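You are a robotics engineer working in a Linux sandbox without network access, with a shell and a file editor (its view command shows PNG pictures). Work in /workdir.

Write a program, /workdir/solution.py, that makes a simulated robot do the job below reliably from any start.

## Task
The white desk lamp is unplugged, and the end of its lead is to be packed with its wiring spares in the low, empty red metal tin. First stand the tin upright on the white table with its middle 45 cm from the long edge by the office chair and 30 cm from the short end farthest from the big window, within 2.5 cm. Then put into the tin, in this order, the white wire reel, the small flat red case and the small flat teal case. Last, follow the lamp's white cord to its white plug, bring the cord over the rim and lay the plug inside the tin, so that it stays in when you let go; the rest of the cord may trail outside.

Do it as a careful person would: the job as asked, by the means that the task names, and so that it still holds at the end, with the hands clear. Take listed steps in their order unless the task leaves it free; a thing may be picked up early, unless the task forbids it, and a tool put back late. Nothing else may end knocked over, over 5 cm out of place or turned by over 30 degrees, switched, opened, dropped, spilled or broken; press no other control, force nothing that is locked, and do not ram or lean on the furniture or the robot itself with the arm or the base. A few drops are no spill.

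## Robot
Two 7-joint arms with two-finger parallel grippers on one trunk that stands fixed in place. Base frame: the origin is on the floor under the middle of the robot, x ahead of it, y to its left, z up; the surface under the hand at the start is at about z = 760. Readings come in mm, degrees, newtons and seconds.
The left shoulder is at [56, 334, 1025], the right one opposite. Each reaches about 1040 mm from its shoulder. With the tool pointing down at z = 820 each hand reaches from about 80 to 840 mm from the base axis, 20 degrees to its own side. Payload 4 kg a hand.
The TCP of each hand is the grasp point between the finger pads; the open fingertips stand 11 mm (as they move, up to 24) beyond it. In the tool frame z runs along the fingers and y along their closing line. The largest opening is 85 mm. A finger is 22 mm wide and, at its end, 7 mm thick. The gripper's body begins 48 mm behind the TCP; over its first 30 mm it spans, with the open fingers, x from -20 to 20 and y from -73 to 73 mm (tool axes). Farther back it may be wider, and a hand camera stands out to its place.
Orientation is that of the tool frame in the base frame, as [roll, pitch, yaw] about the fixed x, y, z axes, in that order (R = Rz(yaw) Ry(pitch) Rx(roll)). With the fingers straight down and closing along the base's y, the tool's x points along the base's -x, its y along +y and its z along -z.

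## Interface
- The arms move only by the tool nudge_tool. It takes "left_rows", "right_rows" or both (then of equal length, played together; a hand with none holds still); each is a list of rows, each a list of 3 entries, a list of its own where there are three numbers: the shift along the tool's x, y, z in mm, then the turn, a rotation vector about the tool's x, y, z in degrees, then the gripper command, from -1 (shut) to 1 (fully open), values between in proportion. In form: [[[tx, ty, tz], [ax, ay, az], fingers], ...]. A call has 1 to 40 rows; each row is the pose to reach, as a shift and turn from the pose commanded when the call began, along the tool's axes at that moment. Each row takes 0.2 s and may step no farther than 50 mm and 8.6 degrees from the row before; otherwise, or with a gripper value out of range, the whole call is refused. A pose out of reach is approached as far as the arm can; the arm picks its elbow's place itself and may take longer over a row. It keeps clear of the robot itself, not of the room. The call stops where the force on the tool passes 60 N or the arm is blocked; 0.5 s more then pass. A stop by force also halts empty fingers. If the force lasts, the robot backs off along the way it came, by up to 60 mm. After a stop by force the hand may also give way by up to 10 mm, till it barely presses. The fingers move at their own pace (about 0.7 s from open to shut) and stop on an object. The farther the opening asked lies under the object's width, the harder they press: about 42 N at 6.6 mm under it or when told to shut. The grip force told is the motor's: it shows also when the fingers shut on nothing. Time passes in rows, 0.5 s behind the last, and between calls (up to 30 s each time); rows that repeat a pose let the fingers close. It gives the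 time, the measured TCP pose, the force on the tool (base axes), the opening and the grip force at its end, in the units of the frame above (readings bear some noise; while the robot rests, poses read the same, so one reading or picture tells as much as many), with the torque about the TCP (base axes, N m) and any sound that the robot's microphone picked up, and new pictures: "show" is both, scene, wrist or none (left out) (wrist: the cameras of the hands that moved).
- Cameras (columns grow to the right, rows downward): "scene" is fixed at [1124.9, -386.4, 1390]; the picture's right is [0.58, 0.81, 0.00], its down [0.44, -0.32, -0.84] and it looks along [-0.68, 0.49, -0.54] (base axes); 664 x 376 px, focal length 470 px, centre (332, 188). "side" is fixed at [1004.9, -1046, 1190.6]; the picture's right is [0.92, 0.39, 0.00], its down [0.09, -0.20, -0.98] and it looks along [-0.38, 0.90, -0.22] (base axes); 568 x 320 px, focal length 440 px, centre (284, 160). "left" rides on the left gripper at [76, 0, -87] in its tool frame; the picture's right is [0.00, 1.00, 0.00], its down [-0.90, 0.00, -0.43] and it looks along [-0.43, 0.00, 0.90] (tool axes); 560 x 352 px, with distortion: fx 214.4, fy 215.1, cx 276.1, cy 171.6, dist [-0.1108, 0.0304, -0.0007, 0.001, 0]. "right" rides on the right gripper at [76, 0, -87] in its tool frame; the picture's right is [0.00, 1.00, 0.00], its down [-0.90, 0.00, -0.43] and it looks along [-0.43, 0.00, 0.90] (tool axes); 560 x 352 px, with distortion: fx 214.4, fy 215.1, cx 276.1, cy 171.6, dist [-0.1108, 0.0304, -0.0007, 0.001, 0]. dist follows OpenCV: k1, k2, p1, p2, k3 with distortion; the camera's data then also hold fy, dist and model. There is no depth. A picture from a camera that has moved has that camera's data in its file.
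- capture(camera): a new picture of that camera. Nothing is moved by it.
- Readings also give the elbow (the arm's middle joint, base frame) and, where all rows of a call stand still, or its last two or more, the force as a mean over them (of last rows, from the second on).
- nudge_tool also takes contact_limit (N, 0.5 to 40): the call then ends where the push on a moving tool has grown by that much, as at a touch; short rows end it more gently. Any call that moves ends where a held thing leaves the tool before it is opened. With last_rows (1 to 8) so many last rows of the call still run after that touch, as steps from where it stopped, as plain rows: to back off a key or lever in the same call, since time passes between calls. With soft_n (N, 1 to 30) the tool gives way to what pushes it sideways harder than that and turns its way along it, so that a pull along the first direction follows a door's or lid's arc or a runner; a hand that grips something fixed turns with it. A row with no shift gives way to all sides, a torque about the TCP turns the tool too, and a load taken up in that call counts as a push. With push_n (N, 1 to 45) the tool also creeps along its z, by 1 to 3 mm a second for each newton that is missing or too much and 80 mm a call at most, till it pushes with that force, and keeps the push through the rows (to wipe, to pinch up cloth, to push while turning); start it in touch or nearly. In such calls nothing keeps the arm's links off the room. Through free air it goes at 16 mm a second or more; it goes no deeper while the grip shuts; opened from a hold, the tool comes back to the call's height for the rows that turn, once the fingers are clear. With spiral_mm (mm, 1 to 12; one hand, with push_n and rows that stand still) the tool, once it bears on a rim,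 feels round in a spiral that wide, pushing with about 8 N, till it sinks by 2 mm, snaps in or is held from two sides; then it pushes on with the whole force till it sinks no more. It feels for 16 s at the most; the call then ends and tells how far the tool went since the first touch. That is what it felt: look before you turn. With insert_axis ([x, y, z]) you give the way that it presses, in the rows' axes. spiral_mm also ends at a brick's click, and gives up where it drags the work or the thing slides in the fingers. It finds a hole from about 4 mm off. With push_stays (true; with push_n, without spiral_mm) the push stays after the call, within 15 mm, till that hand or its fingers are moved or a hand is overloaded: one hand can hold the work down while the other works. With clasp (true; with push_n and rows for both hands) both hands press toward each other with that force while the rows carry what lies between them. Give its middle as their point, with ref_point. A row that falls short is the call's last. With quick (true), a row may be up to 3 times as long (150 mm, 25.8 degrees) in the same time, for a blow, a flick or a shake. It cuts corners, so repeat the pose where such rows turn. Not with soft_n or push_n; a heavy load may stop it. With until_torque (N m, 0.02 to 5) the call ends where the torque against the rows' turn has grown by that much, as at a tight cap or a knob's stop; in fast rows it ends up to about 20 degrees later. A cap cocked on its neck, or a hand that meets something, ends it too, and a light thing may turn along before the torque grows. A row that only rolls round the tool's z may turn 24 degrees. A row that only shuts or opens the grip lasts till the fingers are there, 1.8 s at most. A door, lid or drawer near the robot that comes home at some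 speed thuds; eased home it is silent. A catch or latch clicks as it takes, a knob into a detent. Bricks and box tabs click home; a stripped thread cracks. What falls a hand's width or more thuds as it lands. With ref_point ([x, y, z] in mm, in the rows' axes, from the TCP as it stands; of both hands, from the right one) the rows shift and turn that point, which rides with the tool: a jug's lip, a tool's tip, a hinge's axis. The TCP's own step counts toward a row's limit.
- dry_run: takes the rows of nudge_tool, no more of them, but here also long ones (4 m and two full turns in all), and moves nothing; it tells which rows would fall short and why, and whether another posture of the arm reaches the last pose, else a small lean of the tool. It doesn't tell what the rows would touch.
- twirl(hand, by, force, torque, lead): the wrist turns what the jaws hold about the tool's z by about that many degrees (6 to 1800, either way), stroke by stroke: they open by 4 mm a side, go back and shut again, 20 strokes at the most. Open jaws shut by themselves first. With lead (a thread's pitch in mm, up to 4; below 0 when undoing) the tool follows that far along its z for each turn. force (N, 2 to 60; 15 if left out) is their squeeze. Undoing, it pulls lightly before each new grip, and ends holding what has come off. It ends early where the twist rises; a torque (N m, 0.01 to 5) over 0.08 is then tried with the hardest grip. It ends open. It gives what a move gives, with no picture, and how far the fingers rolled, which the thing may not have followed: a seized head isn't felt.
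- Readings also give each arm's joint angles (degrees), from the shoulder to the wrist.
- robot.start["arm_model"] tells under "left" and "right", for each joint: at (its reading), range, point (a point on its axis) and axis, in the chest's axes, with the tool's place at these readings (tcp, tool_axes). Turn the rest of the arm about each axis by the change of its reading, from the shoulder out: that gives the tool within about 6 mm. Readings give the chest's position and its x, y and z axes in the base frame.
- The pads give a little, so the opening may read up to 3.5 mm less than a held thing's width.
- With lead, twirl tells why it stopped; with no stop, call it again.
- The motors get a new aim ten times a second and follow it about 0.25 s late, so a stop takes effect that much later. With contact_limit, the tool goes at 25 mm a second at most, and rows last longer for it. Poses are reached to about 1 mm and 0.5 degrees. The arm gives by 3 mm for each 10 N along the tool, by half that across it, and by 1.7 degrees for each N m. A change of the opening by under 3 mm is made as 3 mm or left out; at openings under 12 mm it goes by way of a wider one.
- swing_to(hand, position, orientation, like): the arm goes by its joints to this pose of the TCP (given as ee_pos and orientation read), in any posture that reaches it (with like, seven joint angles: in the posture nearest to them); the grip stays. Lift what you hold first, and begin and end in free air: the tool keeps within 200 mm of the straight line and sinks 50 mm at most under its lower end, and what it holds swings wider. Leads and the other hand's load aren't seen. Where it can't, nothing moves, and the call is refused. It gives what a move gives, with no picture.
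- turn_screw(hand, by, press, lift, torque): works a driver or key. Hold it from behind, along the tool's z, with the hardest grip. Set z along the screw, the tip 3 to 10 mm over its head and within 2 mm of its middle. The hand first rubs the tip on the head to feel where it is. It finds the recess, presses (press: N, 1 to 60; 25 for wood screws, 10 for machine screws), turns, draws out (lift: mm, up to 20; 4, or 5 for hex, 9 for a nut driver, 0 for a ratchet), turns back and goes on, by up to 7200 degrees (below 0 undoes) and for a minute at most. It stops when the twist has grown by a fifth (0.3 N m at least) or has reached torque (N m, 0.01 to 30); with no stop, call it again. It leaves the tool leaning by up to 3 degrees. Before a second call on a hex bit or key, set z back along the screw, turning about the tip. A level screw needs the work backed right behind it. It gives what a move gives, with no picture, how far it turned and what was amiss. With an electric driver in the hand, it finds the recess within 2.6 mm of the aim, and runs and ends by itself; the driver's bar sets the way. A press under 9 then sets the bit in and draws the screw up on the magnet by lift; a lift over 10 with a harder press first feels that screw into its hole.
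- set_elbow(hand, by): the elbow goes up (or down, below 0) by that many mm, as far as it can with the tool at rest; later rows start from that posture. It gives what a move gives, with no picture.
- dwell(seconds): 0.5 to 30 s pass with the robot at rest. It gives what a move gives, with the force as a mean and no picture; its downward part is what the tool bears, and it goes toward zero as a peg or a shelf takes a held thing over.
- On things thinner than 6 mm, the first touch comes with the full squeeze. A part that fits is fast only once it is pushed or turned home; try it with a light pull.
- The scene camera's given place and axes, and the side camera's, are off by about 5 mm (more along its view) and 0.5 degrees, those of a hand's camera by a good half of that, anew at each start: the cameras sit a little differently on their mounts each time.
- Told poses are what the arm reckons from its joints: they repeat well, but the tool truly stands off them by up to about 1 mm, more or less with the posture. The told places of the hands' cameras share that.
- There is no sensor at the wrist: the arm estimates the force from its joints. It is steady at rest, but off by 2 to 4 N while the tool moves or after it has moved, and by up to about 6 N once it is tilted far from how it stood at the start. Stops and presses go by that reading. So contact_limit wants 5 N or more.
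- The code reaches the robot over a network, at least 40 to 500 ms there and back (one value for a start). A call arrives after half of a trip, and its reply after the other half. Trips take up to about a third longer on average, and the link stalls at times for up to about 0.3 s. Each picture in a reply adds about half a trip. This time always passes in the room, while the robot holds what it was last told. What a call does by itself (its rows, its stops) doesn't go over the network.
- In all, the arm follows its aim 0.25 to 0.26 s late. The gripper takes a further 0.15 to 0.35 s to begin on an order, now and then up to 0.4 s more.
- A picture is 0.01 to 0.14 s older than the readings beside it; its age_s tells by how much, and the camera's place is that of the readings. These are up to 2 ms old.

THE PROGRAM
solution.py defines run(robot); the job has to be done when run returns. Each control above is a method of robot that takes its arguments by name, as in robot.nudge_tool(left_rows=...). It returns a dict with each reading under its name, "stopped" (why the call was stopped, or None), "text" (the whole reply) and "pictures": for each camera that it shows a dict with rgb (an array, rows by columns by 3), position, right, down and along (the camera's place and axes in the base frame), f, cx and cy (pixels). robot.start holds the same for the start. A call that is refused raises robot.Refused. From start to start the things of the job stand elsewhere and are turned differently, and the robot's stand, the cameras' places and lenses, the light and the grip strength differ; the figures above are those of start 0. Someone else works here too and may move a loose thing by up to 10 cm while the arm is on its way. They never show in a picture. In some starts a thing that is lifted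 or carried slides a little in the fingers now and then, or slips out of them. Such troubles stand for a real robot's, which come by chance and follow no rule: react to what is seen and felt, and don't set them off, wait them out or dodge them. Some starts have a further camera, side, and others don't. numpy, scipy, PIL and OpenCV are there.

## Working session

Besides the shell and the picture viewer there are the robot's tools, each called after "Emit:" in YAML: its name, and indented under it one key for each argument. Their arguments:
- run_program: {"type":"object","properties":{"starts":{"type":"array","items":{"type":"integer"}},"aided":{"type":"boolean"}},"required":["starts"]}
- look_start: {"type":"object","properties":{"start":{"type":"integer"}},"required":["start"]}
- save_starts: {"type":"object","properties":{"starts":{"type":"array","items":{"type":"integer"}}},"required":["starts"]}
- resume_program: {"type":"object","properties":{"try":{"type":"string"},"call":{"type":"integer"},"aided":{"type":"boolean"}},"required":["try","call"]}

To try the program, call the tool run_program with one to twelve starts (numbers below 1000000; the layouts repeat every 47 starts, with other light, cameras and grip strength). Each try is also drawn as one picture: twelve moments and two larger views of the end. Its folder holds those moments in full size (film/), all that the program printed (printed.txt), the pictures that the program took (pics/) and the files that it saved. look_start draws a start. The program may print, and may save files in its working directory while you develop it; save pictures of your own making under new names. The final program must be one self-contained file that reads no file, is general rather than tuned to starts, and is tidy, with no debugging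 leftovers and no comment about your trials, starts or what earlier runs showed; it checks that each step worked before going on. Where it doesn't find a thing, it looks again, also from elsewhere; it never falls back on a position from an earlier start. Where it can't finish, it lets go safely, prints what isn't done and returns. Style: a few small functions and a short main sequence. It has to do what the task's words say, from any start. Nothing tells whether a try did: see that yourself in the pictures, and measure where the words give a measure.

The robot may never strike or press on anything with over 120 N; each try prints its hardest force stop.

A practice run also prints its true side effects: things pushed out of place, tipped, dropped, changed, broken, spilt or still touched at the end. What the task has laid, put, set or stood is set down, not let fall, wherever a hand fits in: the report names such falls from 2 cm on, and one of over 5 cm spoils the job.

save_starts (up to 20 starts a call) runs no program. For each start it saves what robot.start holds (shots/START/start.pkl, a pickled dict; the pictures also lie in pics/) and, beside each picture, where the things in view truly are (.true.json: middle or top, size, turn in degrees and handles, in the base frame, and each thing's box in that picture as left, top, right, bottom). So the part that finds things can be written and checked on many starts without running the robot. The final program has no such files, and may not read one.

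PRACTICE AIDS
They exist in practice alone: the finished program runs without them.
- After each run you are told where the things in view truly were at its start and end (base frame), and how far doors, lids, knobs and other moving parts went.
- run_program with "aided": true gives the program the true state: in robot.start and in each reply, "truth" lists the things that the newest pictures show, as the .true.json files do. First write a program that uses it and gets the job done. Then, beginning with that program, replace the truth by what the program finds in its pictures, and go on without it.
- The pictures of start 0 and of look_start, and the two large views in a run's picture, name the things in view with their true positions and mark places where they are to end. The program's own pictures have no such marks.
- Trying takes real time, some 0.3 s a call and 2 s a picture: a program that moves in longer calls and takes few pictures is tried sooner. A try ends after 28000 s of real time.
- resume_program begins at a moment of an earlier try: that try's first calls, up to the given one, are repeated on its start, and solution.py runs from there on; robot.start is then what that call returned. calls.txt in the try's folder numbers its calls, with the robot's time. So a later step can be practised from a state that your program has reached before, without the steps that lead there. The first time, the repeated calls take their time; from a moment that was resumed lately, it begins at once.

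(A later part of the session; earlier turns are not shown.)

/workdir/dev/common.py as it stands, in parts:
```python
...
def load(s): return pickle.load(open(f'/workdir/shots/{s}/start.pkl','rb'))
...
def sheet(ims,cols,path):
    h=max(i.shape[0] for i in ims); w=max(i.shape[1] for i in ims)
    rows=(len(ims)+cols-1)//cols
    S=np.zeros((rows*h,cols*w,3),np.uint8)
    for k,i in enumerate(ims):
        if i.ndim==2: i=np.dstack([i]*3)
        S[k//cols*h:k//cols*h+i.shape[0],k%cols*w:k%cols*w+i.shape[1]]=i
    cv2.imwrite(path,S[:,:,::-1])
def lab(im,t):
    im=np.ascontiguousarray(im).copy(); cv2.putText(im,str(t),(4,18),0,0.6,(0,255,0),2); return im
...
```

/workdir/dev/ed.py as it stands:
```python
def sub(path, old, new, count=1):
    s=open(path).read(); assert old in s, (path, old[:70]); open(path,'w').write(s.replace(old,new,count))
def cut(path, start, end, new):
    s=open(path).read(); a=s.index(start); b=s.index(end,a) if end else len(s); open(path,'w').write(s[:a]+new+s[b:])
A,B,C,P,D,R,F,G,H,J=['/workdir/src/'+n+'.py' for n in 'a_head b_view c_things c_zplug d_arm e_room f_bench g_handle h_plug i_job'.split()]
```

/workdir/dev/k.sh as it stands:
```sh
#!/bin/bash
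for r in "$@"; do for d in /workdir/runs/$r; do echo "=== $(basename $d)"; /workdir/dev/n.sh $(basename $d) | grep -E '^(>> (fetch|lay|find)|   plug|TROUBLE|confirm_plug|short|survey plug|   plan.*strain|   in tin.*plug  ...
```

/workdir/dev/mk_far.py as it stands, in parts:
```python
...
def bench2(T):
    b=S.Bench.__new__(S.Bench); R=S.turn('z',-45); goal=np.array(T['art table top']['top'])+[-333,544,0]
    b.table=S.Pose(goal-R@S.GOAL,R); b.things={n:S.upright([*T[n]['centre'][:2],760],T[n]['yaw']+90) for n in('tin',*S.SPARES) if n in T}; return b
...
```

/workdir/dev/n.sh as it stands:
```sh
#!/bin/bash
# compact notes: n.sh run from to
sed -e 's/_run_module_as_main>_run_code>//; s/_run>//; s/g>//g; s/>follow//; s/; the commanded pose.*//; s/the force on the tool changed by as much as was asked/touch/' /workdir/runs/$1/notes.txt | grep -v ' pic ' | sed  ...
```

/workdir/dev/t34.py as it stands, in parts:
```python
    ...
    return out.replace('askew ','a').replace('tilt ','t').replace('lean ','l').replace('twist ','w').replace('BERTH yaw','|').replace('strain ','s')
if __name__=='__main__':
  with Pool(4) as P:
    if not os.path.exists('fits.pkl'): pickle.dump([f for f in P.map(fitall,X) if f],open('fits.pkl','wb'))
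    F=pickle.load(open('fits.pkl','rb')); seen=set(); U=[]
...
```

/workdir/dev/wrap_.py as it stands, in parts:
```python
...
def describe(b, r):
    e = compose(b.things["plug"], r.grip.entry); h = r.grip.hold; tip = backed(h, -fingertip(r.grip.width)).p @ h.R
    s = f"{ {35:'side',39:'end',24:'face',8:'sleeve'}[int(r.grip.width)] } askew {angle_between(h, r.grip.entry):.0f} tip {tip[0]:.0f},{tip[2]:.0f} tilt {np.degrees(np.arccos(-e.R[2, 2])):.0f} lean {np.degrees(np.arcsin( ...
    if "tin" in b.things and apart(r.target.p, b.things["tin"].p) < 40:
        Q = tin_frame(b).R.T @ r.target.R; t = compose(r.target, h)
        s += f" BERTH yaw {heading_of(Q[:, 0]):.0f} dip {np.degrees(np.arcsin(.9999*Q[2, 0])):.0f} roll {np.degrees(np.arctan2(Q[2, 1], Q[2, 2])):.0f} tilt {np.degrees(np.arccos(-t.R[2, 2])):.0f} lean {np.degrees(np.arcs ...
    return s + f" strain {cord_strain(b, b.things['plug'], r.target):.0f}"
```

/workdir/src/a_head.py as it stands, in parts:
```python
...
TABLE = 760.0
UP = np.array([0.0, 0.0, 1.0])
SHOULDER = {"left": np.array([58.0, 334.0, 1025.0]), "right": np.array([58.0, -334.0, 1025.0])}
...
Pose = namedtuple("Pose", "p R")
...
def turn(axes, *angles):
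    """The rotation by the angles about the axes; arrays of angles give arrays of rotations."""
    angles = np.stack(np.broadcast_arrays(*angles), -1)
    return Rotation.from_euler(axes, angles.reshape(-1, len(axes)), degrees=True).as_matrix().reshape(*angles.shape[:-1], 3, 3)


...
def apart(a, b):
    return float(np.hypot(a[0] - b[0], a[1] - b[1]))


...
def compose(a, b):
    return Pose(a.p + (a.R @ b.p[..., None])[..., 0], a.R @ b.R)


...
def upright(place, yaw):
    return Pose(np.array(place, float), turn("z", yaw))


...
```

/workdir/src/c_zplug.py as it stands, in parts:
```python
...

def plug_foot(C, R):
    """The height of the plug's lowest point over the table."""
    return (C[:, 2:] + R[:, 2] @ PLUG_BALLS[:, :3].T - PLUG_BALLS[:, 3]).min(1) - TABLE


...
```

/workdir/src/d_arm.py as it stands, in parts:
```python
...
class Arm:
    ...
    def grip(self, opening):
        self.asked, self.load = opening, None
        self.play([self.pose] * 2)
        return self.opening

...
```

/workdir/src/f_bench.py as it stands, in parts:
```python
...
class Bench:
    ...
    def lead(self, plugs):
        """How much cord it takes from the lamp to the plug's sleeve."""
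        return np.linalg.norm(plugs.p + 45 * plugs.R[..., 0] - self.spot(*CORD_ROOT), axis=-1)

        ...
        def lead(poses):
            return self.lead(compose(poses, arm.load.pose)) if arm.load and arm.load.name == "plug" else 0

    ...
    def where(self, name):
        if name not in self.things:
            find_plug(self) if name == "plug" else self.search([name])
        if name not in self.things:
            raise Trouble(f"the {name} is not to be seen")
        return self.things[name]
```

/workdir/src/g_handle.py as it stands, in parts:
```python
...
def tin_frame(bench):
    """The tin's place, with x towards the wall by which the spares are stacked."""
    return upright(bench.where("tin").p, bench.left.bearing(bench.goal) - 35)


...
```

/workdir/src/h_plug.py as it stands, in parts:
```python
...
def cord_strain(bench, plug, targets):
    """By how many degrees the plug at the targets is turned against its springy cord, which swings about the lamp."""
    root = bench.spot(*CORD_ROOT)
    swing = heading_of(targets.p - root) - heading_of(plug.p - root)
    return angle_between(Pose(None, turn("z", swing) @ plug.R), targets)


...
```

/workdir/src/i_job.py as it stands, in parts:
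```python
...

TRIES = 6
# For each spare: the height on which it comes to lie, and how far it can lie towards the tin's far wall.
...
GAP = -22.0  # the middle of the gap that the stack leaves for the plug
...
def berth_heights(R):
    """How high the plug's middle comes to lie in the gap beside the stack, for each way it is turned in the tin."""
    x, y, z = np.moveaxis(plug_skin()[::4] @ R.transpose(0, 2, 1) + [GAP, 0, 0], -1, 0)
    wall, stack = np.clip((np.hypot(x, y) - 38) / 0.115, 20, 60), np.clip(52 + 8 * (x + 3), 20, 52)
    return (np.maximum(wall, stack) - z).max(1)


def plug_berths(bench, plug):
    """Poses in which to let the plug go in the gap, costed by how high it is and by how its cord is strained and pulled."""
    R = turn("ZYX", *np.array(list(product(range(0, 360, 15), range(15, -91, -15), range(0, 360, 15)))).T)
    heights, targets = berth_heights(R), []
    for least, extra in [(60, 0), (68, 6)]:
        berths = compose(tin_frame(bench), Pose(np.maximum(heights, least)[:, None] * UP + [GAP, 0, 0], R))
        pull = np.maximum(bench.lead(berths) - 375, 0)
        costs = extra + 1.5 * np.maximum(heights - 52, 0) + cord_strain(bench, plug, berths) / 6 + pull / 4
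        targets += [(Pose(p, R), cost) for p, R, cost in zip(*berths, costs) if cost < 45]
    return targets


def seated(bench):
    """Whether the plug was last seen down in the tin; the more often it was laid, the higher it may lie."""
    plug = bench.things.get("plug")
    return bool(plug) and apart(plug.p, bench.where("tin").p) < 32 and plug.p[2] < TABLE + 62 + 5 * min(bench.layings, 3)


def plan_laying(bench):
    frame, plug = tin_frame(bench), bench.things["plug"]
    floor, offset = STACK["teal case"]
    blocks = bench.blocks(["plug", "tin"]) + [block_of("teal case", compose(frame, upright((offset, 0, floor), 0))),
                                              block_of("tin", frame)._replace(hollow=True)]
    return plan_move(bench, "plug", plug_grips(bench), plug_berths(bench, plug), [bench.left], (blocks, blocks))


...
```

Emit:
run_program:
  starts: [20,21,22,23,24,25,26,27]

```text
start 20: the program ran to its end; ended at 372 s after 226 calls; force stops 0; side effects: none; picture: runs/015_start20/film.png
truly, at the start (base frame, mm): scrap tin middle [547.0, 183.0, 790.0], turned -79.0 degrees; art table top top [1117.0, -438.0, 760.0], turned -45.0 degrees; wire reel middle [543.0, -165.0, 770.0], turned 1.0 degrees; clip case middle [359.0, 41.0, 767.0], turned 42.0 degrees; washer case middle [883.0, -150.0, 767.0], turned -26.0 degrees; desk lamp plug middle [1005.0, 494.0, 781.0], turned 170.0 degrees
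truly, at the end (base frame, mm): scrap tin middle [783.0, 107.0, 790.0], turned -79.0 degrees; art table top top [1117.0, -438.0, 760.0], turned -45.0 degrees; wire reel middle [793.0, 99.0, 774.0], turned -6.0 degrees; clip case middle [791.0, 98.0, 791.0], turned 38.0 degrees; washer case middle [793.0, 95.0, 805.0], turned 39.0 degrees; desk lamp plug middle [768.0, 124.0, 822.0], turned 170.0 degrees
truly, parts that move: desk lamp head turns from 0 (shut) to 70 (open) degrees: -0 at the start, -0 to -0 on the way, -0 at the end; desk lamp switch slides from 0 (shut) to 16 (open) mm: 0 at the start, 0 to 0 on the way, 0 at the end; stapler arm turns from 0 (shut) to 9 (open) degrees: -0 at the start, -0 to -0 on the way, -0 at the end
Trouble in laying the plug into the tin: the grip on the plug is 0 mm wide.
Trouble in laying the plug into the tin: the plug doesn't lie down in the tin.
The tin stands at its place, packed.

start 21: the program ran to its end; ended at 304 s after 165 calls; force stops 0; side effects: none; picture: runs/015_start21/film.png
truly, at the start (base frame, mm): scrap tin middle [378.0, 57.0, 790.0], turned -48.0 degrees; wire reel middle [779.0, -37.0, 770.0], turned 13.0 degrees; clip case middle [587.0, 188.0, 767.0], turned 100.0 degrees; washer case middle [626.0, -205.0, 767.0], turned 58.0 degrees; desk lamp plug middle [1013.0, 498.0, 780.0], turned 143.0 degrees
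truly, at the end (base frame, mm): scrap tin middle [782.0, 108.0, 790.0], turned -31.0 degrees; art table top top [1117.0, -438.0, 760.0], turned -45.0 degrees; wire reel middle [792.0, 98.0, 774.0], turned -61.0 degrees; clip case middle [790.0, 98.0, 791.0], turned 38.0 degrees; washer case middle [792.0, 96.0, 805.0], turned 39.0 degrees; desk lamp plug middle [775.0, 125.0, 814.0], turned 148.0 degrees
truly, parts that move: desk lamp head turns from 0 (shut) to 70 (open) degrees: -0 at the start, -0 to -0 on the way, -0 at the end; desk lamp switch slides from 0 (shut) to 16 (open) mm: 0 at the start, 0 to 0 on the way, 0 at the end
Trouble in putting the reel into the tin: the reel isn't as it was last seen.
The tin stands at its place, packed.

start 22: the program ran to its end; ended at 290 s after 174 calls; force stops 0; side effects: none; picture: runs/015_start22/film.png
truly, at the start (base frame, mm): scrap tin middle [588.0, -90.0, 790.0], turned 48.0 degrees; art table top top [1153.0, -403.0, 760.0], turned -45.0 degrees; wire reel middle [481.0, 101.0, 770.0], turned -30.0 degrees; clip case middle [555.0, 216.0, 767.0], turned -164.0 degrees; washer case middle [743.0, -201.0, 767.0], turned -109.0 degrees; desk lamp plug middle [901.0, 82.0, 780.0], turned -127.0 degrees
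truly, at the end (base frame, mm): scrap tin middle [817.0, 144.0, 790.0], turned 67.0 degrees; art table top top [1153.0, -403.0, 760.0], turned -45.0 degrees; wire reel middle [824.0, 133.0, 774.0], turned -105.0 degrees; clip case middle [824.0, 133.0, 791.0], turned -150.0 degrees; washer case middle [825.0, 130.0, 805.0], turned -152.0 degrees; desk lamp plug middle [813.0, 162.0, 810.0], turned -163.0 degrees
truly, parts that move: desk lamp head turns from 0 (shut) to 70 (open) degrees: -0 at the start, -0 to -0 on the way, -0 at the end; desk lamp switch slides from 0 (shut) to 16 (open) mm: 0 at the start, 0 to 0 on the way, 0 at the end; stapler arm turns from 0 (shut) to 9 (open) degrees: -0 at the start, -0 to -0 on the way, -0 at the end
The tin stands at its place, packed.

start 23: the program ran to its end; ended at 322 s after 172 calls; force stops 0; side effects: none; picture: runs/015_start23/film.png
truly, at the start (base frame, mm): scrap tin middle [573.0, 144.0, 790.0], turned -51.0 degrees; wire reel middle [460.0, 59.0, 770.0], turned -160.0 degrees; clip case middle [554.0, -118.0, 767.0], turned -33.0 degrees; washer case middle [827.0, 40.0, 767.0], turned 82.0 degrees; desk lamp plug middle [1027.0, 489.0, 779.0], turned -133.0 degrees; thread spool middle [750.0, -283.0, 782.0], turned -45.0 degrees
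truly, at the end (base frame, mm): scrap tin middle [781.0, 178.0, 790.0], turned -58.0 degrees; art table top top [1117.0, -367.0, 760.0], turned -45.0 degrees; wire reel middle [788.0, 168.0, 774.0], turned 180.0 degrees; clip case middle [789.0, 169.0, 791.0], turned 40.0 degrees; washer case middle [790.0, 166.0, 805.0], turned 40.0 degrees; desk lamp plug middle [770.0, 196.0, 810.0], turned -147.0 degrees
truly, parts that move: desk lamp head turns from 0 (shut) to 70 (open) degrees: -0 at the start, -0 to -0 on the way, -0 at the end; desk lamp switch slides from 0 (shut) to 16 (open) mm: 0 at the start, 0 to 0 on the way, 0 at the end
The tin stands at its place, packed.

start 24: the program ran to its end; ended at 300 s after 181 calls; force stops 0; side effects: none; picture: runs/015_start24/film.png
truly, at the start (base frame, mm): scrap tin middle [537.0, 190.0, 790.0], turned 46.0 degrees; wire reel middle [682.0, -165.0, 770.0], turned 48.0 degrees; clip case middle [450.0, -57.0, 767.0], turned 28.0 degrees; washer case middle [793.0, -45.0, 767.0], turned -151.0 degrees; desk lamp plug middle [1035.0, 521.0, 780.0], turned -135.0 degrees
truly, at the end (base frame, mm): scrap tin middle [823.0, 147.0, 790.0], turned 44.0 degrees; art table top top [1153.0, -403.0, 760.0], turned -45.0 degrees; wire reel middle [831.0, 137.0, 774.0], turned 45.0 degrees; clip case middle [832.0, 136.0, 791.0], turned 41.0 degrees; washer case middle [833.0, 134.0, 805.0], turned -138.0 degrees; desk lamp plug middle [821.0, 167.0, 813.0], turned 12.0 degrees
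truly, parts that move: desk lamp head turns from 0 (shut) to 70 (open) degrees: -0 at the start, -0 to -0 on the way, -0 at the end; desk lamp switch slides from 0 (shut) to 16 (open) mm: 0 at the start, 0 to 0 on the way, 0 at the end
The tin stands at its place, packed.

start 25: the program ran to its end; ended at 341 s after 204 calls; force stops 0; side effects: none; picture: runs/015_start25/film.png
truly, at the start (base frame, mm): scrap tin middle [585.0, 170.0, 790.0], turned -61.0 degrees; art table top top [1153.0, -474.0, 760.0], turned -45.0 degrees; wire reel middle [825.0, -76.0, 770.0], turned -70.0 degrees; clip case middle [571.0, -8.0, 767.0], turned -93.0 degrees; washer case middle [897.0, -250.0, 767.0], turned -42.0 degrees; desk lamp plug middle [934.0, 5.0, 780.0], turned 36.0 degrees
truly, at the end (base frame, mm): scrap tin middle [823.0, 78.0, 790.0], turned -85.0 degrees; art table top top [1153.0, -474.0, 760.0], turned -45.0 degrees; wire reel middle [830.0, 65.0, 774.0], turned -174.0 degrees; clip case middle [830.0, 68.0, 791.0], turned -153.0 degrees; washer case middle [831.0, 65.0, 805.0], turned -155.0 degrees; desk lamp plug middle [821.0, 95.0, 811.0], turned 39.0 degrees
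truly, parts that move: desk lamp head turns from 0 (shut) to 70 (open) degrees: -0 at the start, -0 to -0 on the way, -0 at the end; desk lamp switch slides from 0 (shut) to 16 (open) mm: 0 at the start, 0 to 0 on the way, 0 at the end; stapler arm turns from 0 (shut) to 9 (open) degrees: -0 at the start, -0 to -0 on the way, -0 at the end
Trouble in standing the tin at its place: the tin isn't as it was last seen.
The tin stands at its place, packed.

start 26: the program ran to its end; ended at 486 s after 261 calls; force stops 0; side effects: none; picture: runs/015_start26/film.png
truly, at the start (base frame, mm): scrap tin middle [573.0, 61.0, 790.0], turned -81.0 degrees; wire reel middle [544.0, -180.0, 770.0], turned 52.0 degrees; clip case middle [498.0, -76.0, 767.0], turned -26.0 degrees; washer case middle [879.0, -93.0, 767.0], turned 88.0 degrees; desk lamp plug middle [835.0, 215.0, 779.0], turned 163.0 degrees; thread spool middle [785.0, -389.0, 782.0], turned -45.0 degrees
truly, at the end (base frame, mm): scrap tin middle [823.0, 76.0, 790.0], turned -47.0 degrees; art table top top [1153.0, -474.0, 760.0], turned -45.0 degrees; wire reel middle [833.0, 68.0, 774.0], turned 64.0 degrees; clip case middle [834.0, 68.0, 791.0], turned 53.0 degrees; washer case middle [837.0, 68.0, 805.0], turned 59.0 degrees; desk lamp plug middle [809.0, 93.0, 820.0], turned 159.0 degrees
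truly, parts that move: desk lamp head turns from 0 (shut) to 70 (open) degrees: -0 at the start, -0 to -0 on the way, -0 at the end; desk lamp switch slides from 0 (shut) to 16 (open) mm: 0 at the start, 0 to 0 on the way, 0 at the end; stapler arm turns from 0 (shut) to 9 (open) degrees: -0 at the start, -0 to -0 on the way, -0 at the end
Trouble in laying the plug into the tin: the plug doesn't lie down in the tin.
Trouble in laying the plug into the tin: the plug left the fingers.
The tin stands at its place, packed.

start 27: the program ran to its end; ended at 312 s after 186 calls; force stops 0; side effects: none; picture: runs/015_start27/film.png
truly, at the start (base frame, mm): scrap tin middle [538.0, 76.0, 790.0], turned 180.0 degrees; art table top top [1082.0, -403.0, 760.0], turned -45.0 degrees; wire reel middle [593.0, -261.0, 770.0], turned -9.0 degrees; clip case middle [675.0, -12.0, 767.0], turned -164.0 degrees; washer case middle [832.0, -151.0, 767.0], turned -143.0 degrees; desk lamp plug middle [889.0, 147.0, 779.0], turned -136.0 degrees
truly, at the end (base frame, mm): scrap tin middle [746.0, 156.0, 790.0], turned -145.0 degrees; art table top top [1082.0, -403.0, 760.0], turned -45.0 degrees; wire reel middle [757.0, 149.0, 774.0], turned -73.0 degrees; clip case middle [757.0, 149.0, 791.0], turned -122.0 degrees; washer case middle [761.0, 149.0, 805.0], turned -117.0 degrees; desk lamp plug middle [727.0, 169.0, 811.0], turned 153.0 degrees
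truly, parts that move: desk lamp head turns from 0 (shut) to 70 (open) degrees: -0 at the start, -0 to -0 on the way, -0 at the end; desk lamp switch slides from 0 (shut) to 16 (open) mm: 0 at the start, 0 to 0 on the way, 0 at the end; stapler arm turns from 0 (shut) to 9 (open) degrees: -0 at the start, -0 to -0 on the way, -0 at the end
The tin stands at its place, packed.
```

```bash
cd /workdir/dev; sed -i 's/|confirm_plug|/|/; s/   plug|/   plug in|/' k.sh; ./k.sh '015_*' | grep -v '^short [0-9]\.. *$' | grep -v 'survey\|fetch_near\|^>> lay' | sed 's/askew /a/; s/tilt /t/g; s/lean /l/g; s/twist /w/g; s/BERTH yaw/|/; s/strain /s/; s/plug in tin \[[^]]*\]/IN/' | sed "s/plan ('left', //" | cut -c1-150; cat > last.py <<'E'
import sys,pickle,glob
from common import *
# for each laying: picture at release and the three checks afterwards
ims=[]
for pat in sys.argv[1:]:
  for d in sorted(glob.glob('/workdir/runs/'+pat)):
    L=pickle.load(open(d+'/log.pkl','rb'))
    for i,(n,w,o) in enumerate(L):
        if w.endswith('lower_plug>look') and L[i-1][1].endswith('lower_plug>look'):
            for n,w,o in L[i:i+4]:
                im=o['pictures']['left']['rgb']; ims.append(lab(cv2.resize(im[70:290,165:385],(220,220)),f'{d[-5:]} {n}'))
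            while len(ims)%4: ims.append(ims[-1]*0)
sheet(ims,4 if len(ims)<=12 else 8,'/workdir/tmp/a.png')
E
python last.py '015_*'
```

```text
=== 015_start20
   54, 35.7, [282.0, 451.0, 66.0], 'mark', -71.4) end a23 tip -10,-8 t53 l-4 w1 gap -2 | 150 dip 0 roll 30 t18 l0 w25 s68
>> fetch_plug
   54, 35.7, [177.0, 619.0, 32.0], 'mark', -94.7) end a0 tip -10,-8 t53 l-4 w1 gap -2 s11
TROUBLE the grip on the plug is 0 mm wide
   54, 12.6, [282.0, 451.0, 68.0], 'mark', -75.6) face a17 tip 5,-8 t51 l50 w98 gap -0 | -30 dip -15 roll 90 t45 l0 w67 s120
>> fetch_plug
   54, 12.8, [170.0, 615.0, 29.0], 'mark', -71.0) face a0 tip 15,-0 t51 l-50 w80 gap 14 s3
   48, 11.0, [282.0, 451.0, 64.0], 'mark', -29.9) face a0 tip 15,-4 t24 l-24 w43 gap 30 | 180 dip 0 roll 75 t15 l-15 w35 s43
short 10.8 predicted 63.8
   IN body [-23.6   4.4  71.1] cord [-0.9  0.2 -0.4] top [-0.   0.8  0.5] 177.2
TROUBLE the plug doesn't lie down in the tin
   IN body [-23.6   5.   70.8] cord [-0.9  0.2 -0.4] top [-0.   0.8  0.5] 183.7
   60, 16.4, [282.0, 450.0, 66.0], 'mark', -28.5) face a27 tip 15,-4 t23 l-5 w35 gap 19 | 165 dip 0 roll 75 t15 l-15 w49 s29
short 12.9 predicted 66.4
   IN body [-24.    5.6  69. ] cord [-0.9  0.1 -0.5] top [-0.1  0.9  0.4] 187.5
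=== 015_start21
TROUBLE the reel isn't as it was last seen
   54, 11.9, [281.0, 454.0, 60.0], 'mark', -80.1) face a17 tip -0,-8 t54 l54 w96 gap 4 | 75 dip -15 roll 120 t50 l-29 w8 s175
>> fetch_plug
   54, 12.0, [165.0, 639.0, 30.0], 'mark', -75.9) face a0 tip 15,-0 t54 l-52 w76 gap 15 s2
   60, 9.1, [281.0, 454.0, 68.0], 'mark', -21.7) side a11 tip 10,4 t18 l5 w71 gap 30 | 90 dip 15 roll 0 t51 l0 w55 s85
short 20.9 predicted 51.6
   IN body [-18.3   2.4  67. ] cord [-0.3  0.9 -0. ] top [0. 0. 1.] 186.8
=== 015_start22
>> fetch_plug
   60, 3.4, [197.0, 603.0, 30.0], 'mark', -42.6) side a0 tip -5,9 t37 l1 w20 gap 30 s21
   60, 5.9, [281.0, 451.0, 62.0], 'mark', -15.8) side a11 tip 10,9 t42 l1 w60 gap 30 | 180 dip 0 roll 0 t24 l0 w36 s18
short 10.3 predicted 61.6
   IN body [-18.9   8.   62.2] cord [-0.9  0.4 -0.3] top [-0.3  0.   1. ] 192.1
=== 015_start23
   60, 24.1, [279.0, 448.0, 67.0], 'mark', -58.0) end a0 tip -10,-8 t55 l26 w63 gap 30 | 0 dip 0 roll 60 t12 l0 w126 s105
>> fetch_plug
   60, 24.1, [184.0, 669.0, 29.0], 'mark', -83.2) end a0 tip -10,-8 t55 l26 w63 gap 30 s0
   60, 5.0, [279.0, 448.0, 62.0], 'mark', -21.4) side a0 tip 10,4 t40 l-4 w44 gap 30 | 180 dip 0 roll 0 t12 l0 w36 s59
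short 6.6 predicted 61.6
   IN body [-23.    3.   62.6] cord [-1.   0.2 -0.2] top [-0.2  0.   1. ] 203.6
=== 015_start24
   84, 44.7, [281.0, 456.0, 66.0], 'mark', -85.9) end a25 tip 5,-8 t57 l5 w23 gap 2 | 150 dip 0 roll 30 t18 l0 w24 s123
>> fetch_plug
   84, 44.7, [172.0, 642.0, 32.0], 'mark', -109.2) end a0 tip 5,-8 t57 l5 w23 gap 2 s5
   60, 2.9, [281.0, 456.0, 62.0], 'mark', -21.8) side a0 tip -10,9 t18 l0 w11 gap 30 | -15 dip -0 roll 15 t15 l15 w130 s66
short 19.2 predicted 62.3
   IN body [-17.4  10.   65.9] cord [ 0.9 -0.5  0.1] top [-0.1  0.1  1. ] 183.0
=== 015_start25
>> fetch_plug
   66, 9.3, [209.0, 610.0, 31.0], 'mark', -52.5) side a0 tip -0,4 t45 l-4 w17 gap 30 s16
TROUBLE the tin isn't as it was last seen
   30, 15.8, [279.0, 455.0, 60.0], 'mark', -24.4) sleeve a0 tip 35,7 t23 l-20 w106 gap 30 | -0 dip 30 roll -15 t30 l-4 w35 s54
short 7.8 predicted 60.2
   IN body [-19.3   7.7  63.1] cord [1.  0.1 0.3] top [-0.3 -0.   1. ] 200.2
=== 015_start26
>> fetch_plug
   66, 7.1, [165.0, 613.0, 31.0], 'mark', -44.7) side a0 tip -5,9 t24 l12 w75 gap 30 s1
   66, 11.5, [279.0, 458.0, 68.0], 'mark', -19.2) side a18 tip 15,9 t16 l6 w49 gap 30 | 90 dip 15 roll 0 t51 l0 w54 s66
short 18.6 predicted 51.6
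   IN body [-16.4  -3.1  67.7] cord [-0.6  0.8 -0.1] top [0.1 0.1 1. ] 207.0
TROUBLE the plug doesn't lie down in the tin
   IN body [-16.   -3.2  67.4] cord [-0.6  0.8 -0.1] top [0.1 0.1 1. ] 205.2
   72, 22.2, [278.0, 458.0, 68.0], 'mark', -28.1) side a34 tip 0,-4 t25 l5 w61 gap 13 | 90 dip 15 roll 0 t39 l0 w55 s40
TROUBLE the plug left the fingers
   IN body [-17.5   1.1  66.2] cord [-0.6  0.8 -0. ] top [0. 0. 1.] 201.0
   IN body [-17.8   4.8  69.5] cord [-0.6  0.8 -0.2] top [0.1 0.3 1. ] 190.9
   66, 23.2, [274.0, 455.0, 64.0], 'mark', -27.5) end a18 tip -5,-8 t34 l0 w16 gap 13 | 120 dip -0 roll 30 t18 l0 w6 s20
short 12.8 predicted 63.8
   IN body [-19.9   1.2  69.3] cord [-0.6  0.8 -0.2] top [0.2 0.3 0.9] 200.0
=== 015_start27
>> fetch_plug
   60, 4.0, [199.0, 629.0, 29.0], 'mark', -39.2) side a0 tip -15,9 t39 l-0 w36 gap 30 s19
   60, 8.2, [277.0, 451.0, 68.0], 'mark', -17.7) side a11 tip 10,4 t8 l8 w70 gap 30 | 90 dip 15 roll 0 t39 l0 w54 s80
short 11.9 predicted 51.6
   IN body [-18.6  -6.3  59.8] cord [-0.3  0.9  0.1] top [0.4 0.  0.9] 191.3
```

View /workdir/tmp/a.png

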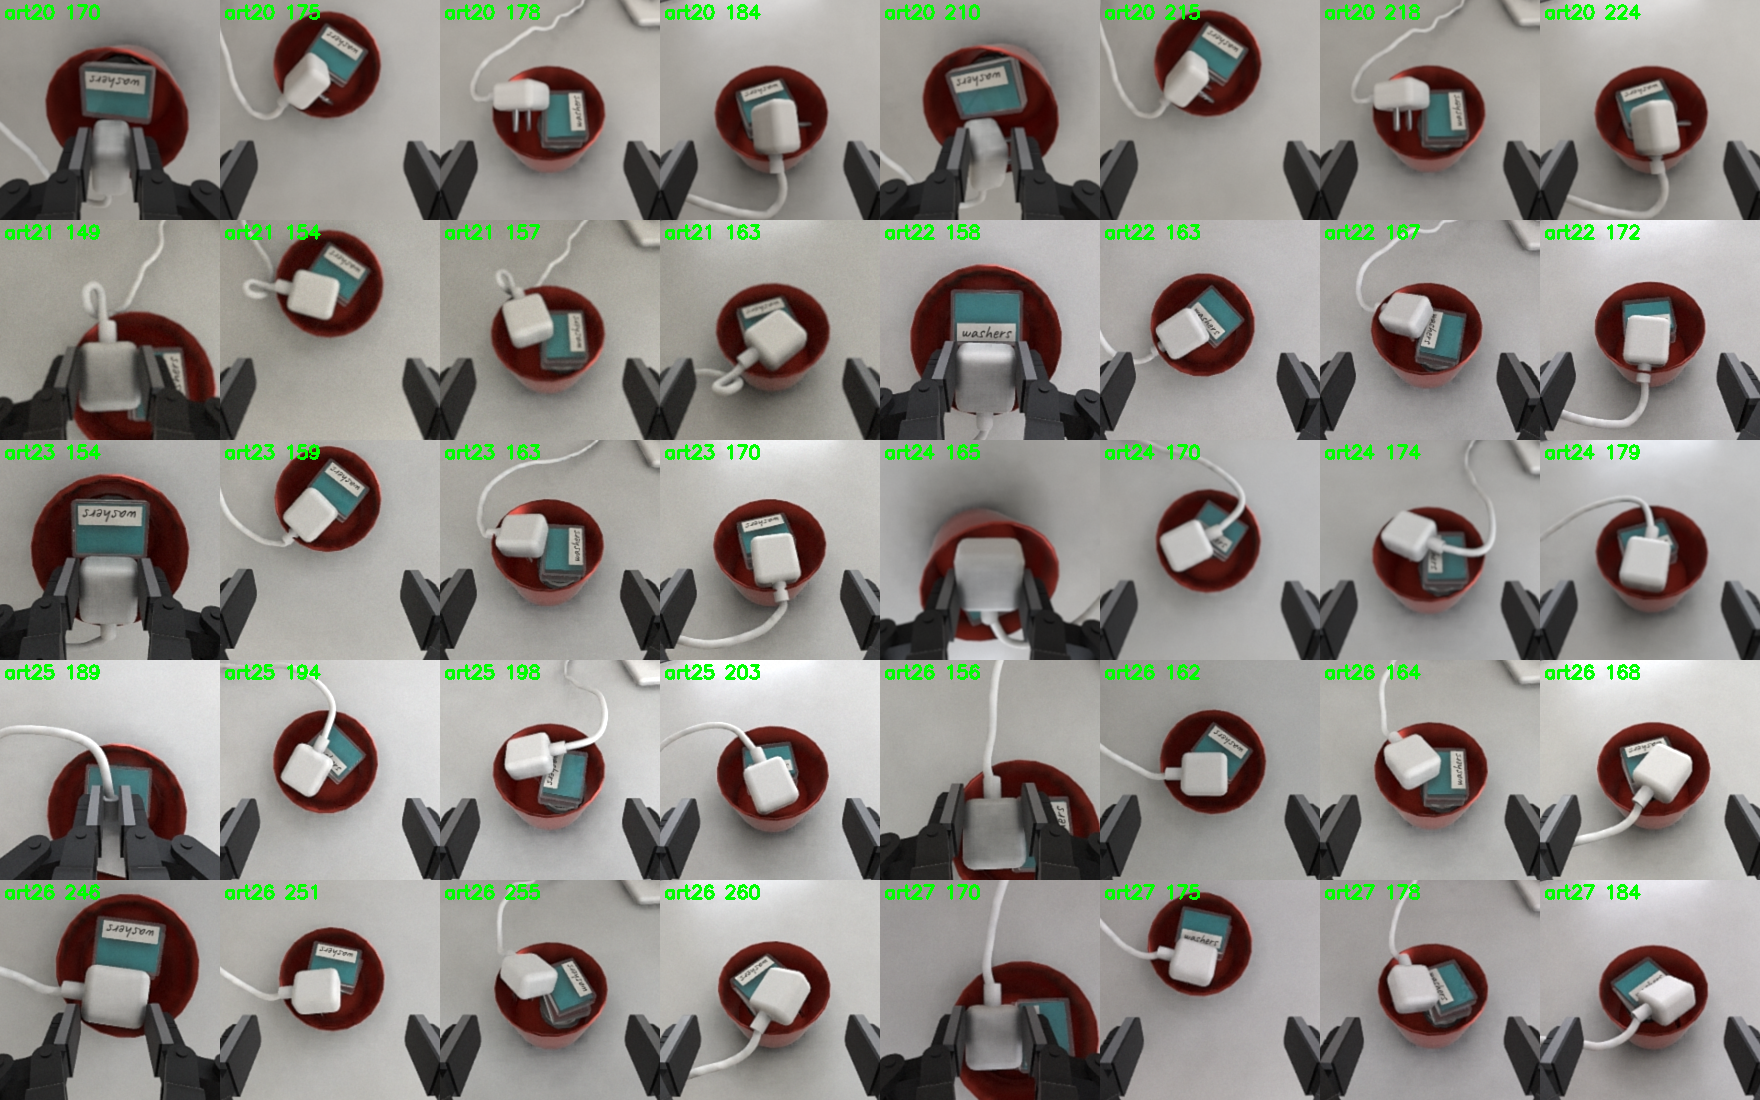

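```bash
cd /workdir/dev; python - <<'E'
from ed import *
cut(J,'def plug_berths','def plan_laying','''def plug_berths(bench, plug):
    """Poses in which to let the plug go in the gap, costed by how high it stays and by how its cord is strained and pulled."""
    R = turn("ZYX", *np.array(list(product(range(0, 360, 15), range(15, -91, -15), range(0, 360, 15)))).T)
    heights, R = np.maximum(berth_heights(R), [[56], [64]]).ravel(), np.tile(R, (2, 1, 1))
    berths = compose(tin_frame(bench), Pose((heights[:, None] + 3) * UP + [GAP, 0, 0], R))
    costs = (1.5 + bench.layings) * (plug_middle(berths)[:, 2] - TABLE - 49) + cord_strain(bench, plug, berths) / 6
    costs += np.maximum(bench.lead(berths) - 375, 0) / 4
    return [(Pose(berths.p[i], berths.R[i]), costs[i]) for i in np.unique(np.argsort(costs)[:2500])]


def seated(bench):
    """Whether the plug was last seen down in the tin; once it has been laid thrice, it may stand out of it a little."""
    if "plug" not in bench.things:
        return False
    middle = plug_middle(bench.things["plug"])
    return apart(middle, bench.where("tin").p) < 34 and middle[2] < TABLE + (59.5 if bench.layings < 3 else 70)


''')
sub(J,'''    return [(Pose(berths.p[i], berths.R[i]), costs[i]) for i in np.unique(np.argsort(costs)[:2500])]''','''    return [(Pose(berths.p[i], berths.R[i]), costs[i]) for i in np.argsort(costs)[:2500]]''')
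sub(P,'''def plug_foot(''','''def plug_middle(plugs):
    """The middle of the whole plug, its pins included."""
    return plugs.p - 9.5 * plugs.R[..., 2]


def plug_foot(''')
sub(J,'TRIES = 6','TRIES = 8')
E
cat > t35.py <<'E'
from t34 import *
def plan2(f):
    run,n,T,pose,cord=f; b=bench2(T); b.left=S.Arm(Rb,'left'); b.right=S.Arm(Rb,'right'); b.things={'tin':S.upright(b.goal,0),'plug':pose}; b.cord=cord; b.packed=list(S.SPARES); b.layings=0
    at=((pose.p-b.table.p)@b.table.R)[:2].round().astype(int).tolist(); t0=time.process_time()
    if S.apart(pose.p,b.goal)<75: return ''
    p=S.plan_laying(b); t1=time.process_time()
    out=f"{run[-3:]} {t1-t0:.0f}s "+(f"{p.mark:.0f} c{p.grip.cost:.0f} z{p.target.p[2]-760:.0f} m{S.plug_middle(p.target)[2]-763:.0f} "+S.describe(b,p) if p else 'None')
    return out.replace('askew ','a').replace('tilt ','t').replace('lean ','l').replace('twist ','w').replace('BERTH yaw','|').replace('strain ','s')
if __name__=='__main__':
    F=pickle.load(open('fits.pkl','rb')); seen=set(); U=[]
    for f in F:
        k=(int(f[0].split('start')[-1])%47,tuple(np.round(f[3].R[2])))
        if k not in seen and S.apart(f[3].p,S.SHOULDER['left'])<850: seen.add(k); U.append(f)
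    with Pool(4) as P: print('\n'.join(x for x in P.map(plan2,U) if x))
E
python t35.py 2>&1 | tail -30 | cut -c1-130
```

```text
rt0 3s -30 c30 z67 m56 end a11 tip 0,-8 t37 l8 w15 gap 13 | 120 dip -0 roll 30 t6 l0 w6 s36
rt0 10s -29 c30 z69 m59 end a18 tip 0,-8 t15 l-2 w72 gap 30 | 105 dip 0 roll -45 t9 l-0 w21 s18
rt2 3s -5 c7 z63 m50 side a0 tip -5,-0 t18 l1 w18 gap 30 | 90 dip 0 roll 0 t12 l0 w55 s7
rt4 4s 1 c7 z63 m50 side a0 tip -5,-0 t8 l-0 w3 gap 30 | 90 dip 0 roll 0 t0 l0 w54 s8
rt5 4s -4 c8 z59 m47 side a0 tip 10,0 t4 l-1 w16 gap 30 | 90 dip 15 roll 0 t27 l0 w54 s25
rt6 3s -11 c9 z63 m50 side a11 tip -5,-4 t29 l3 w41 gap 22 | 90 dip 0 roll 0 t24 l0 w55 s13
rt7 3s -10 c10 z60 m50 side a0 tip -5,-8 t19 l-1 w16 gap 30 | -75 dip 45 roll 0 t15 l0 w70 s4
rt1 2s -31 c23 z65 m52 side a25 tip 15,4 t48 l3 w59 gap 30 | 180 dip 0 roll 0 t12 l0 w36 s66
t12 4s -15 c8 z63 m58 side a0 tip 15,0 t14 l-11 w123 gap 30 | -0 dip 75 roll 0 t15 l0 w36 s42
rt7 2s -37 c13 z66 m63 face a0 tip -10,-8 t28 l-21 w31 gap 30 | -120 dip 15 roll 90 t9 l-0 w24 s25
rt7 6s -32 c5 z62 m68 side a8 tip -0,9 t13 l-12 w85 gap 30 | -0 dip 15 roll 180 t3 l0 w36 s18
t13 3s -17 c7 z65 m53 side a8 tip -15,9 t17 l8 w21 gap 30 | -15 dip 15 roll 0 t15 l0 w130 s54
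t14 6s -23 c9 z59 m56 side a0 tip -10,-4 t41 l0 w65 gap 29 | -108 dip 89 roll 90 t6 l0 w129 s50
t18 3s -2 c6 z63 m50 side a0 tip 5,0 t15 l2 w11 gap 30 | 90 dip 0 roll 0 t12 l0 w54 s12
rt3 5s -20 c9 z63 m58 side a8 tip 15,0 t16 l-9 w135 gap 30 | 0 dip 75 roll 0 t15 l0 w36 s55
rt8 2s -6 c19 z59 m49 sleeve a0 tip 34,-1 t38 l-3 w15 gap 30 | 75 dip 45 roll 0 t33 l0 w38 s7
rt9 5s -15 c10 z64 m52 side a11 tip 5,0 t13 l5 w50 gap 30 | 105 dip 0 roll 0 t24 l0 w69 s39
t58 4s -1 c6 z69 m57 side a0 tip -5,-4 t16 l-0 w14 gap 30 | 45 dip -15 roll 0 t9 l0 w9 s8
t62 4s -12 c6 z62 m50 side a8 tip 10,9 t17 l-7 w114 gap 29 | 0 dip 15 roll 0 t15 l0 w36 s61
t63 6s 1 c6 z62 m50 side a0 tip 15,9 t5 l-3 w36 gap 30 | 0 dip 15 roll 0 t27 l0 w36 s43
t64 7s -12 c9 z63 m50 side a11 tip 5,0 t2 l0 w53 gap 30 | 90 dip 0 roll 0 t24 l0 w54 s47
t48 2s -39 c20 z66 m56 end a8 tip -15,-0 t20 l19 w63 gap 30 | 180 dip 0 roll 45 t3 l0 w55 s64
t48 2s -37 c16 z67 m61 face a27 tip 15,-4 t15 l-12 w6 gap 30 | 180 dip 0 roll 75 t15 l-15 w35 s58
t66 7s -4 c5 z65 m52 side a0 tip -5,-0 t10 l4 w52 gap 30 | 75 dip 0 roll 0 t12 l0 w40 s6
```

```bash
cd /workdir; ls; wc -l src/*.py; cat dev/build.sh
```

```text
dev
pics
runs
shots
solution.py
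src
start0
tmp
   95 src/a_head.py
   99 src/b_view.py
   90 src/c_things.py
  180 src/c_zplug.py
  145 src/d_arm.py
   51 src/e_room.py
  150 src/f_bench.py
  135 src/g_handle.py
  168 src/h_plug.py
  263 src/i_job.py
 1376 total
#!/bin/bash
cd /workdir
cat src/[a-z]_*.py dev/rec.py dev/wrap_.py "$@" > solution.py && python -c "import ast;ast.parse(open('solution.py').read())" && wc -l solution.py
```

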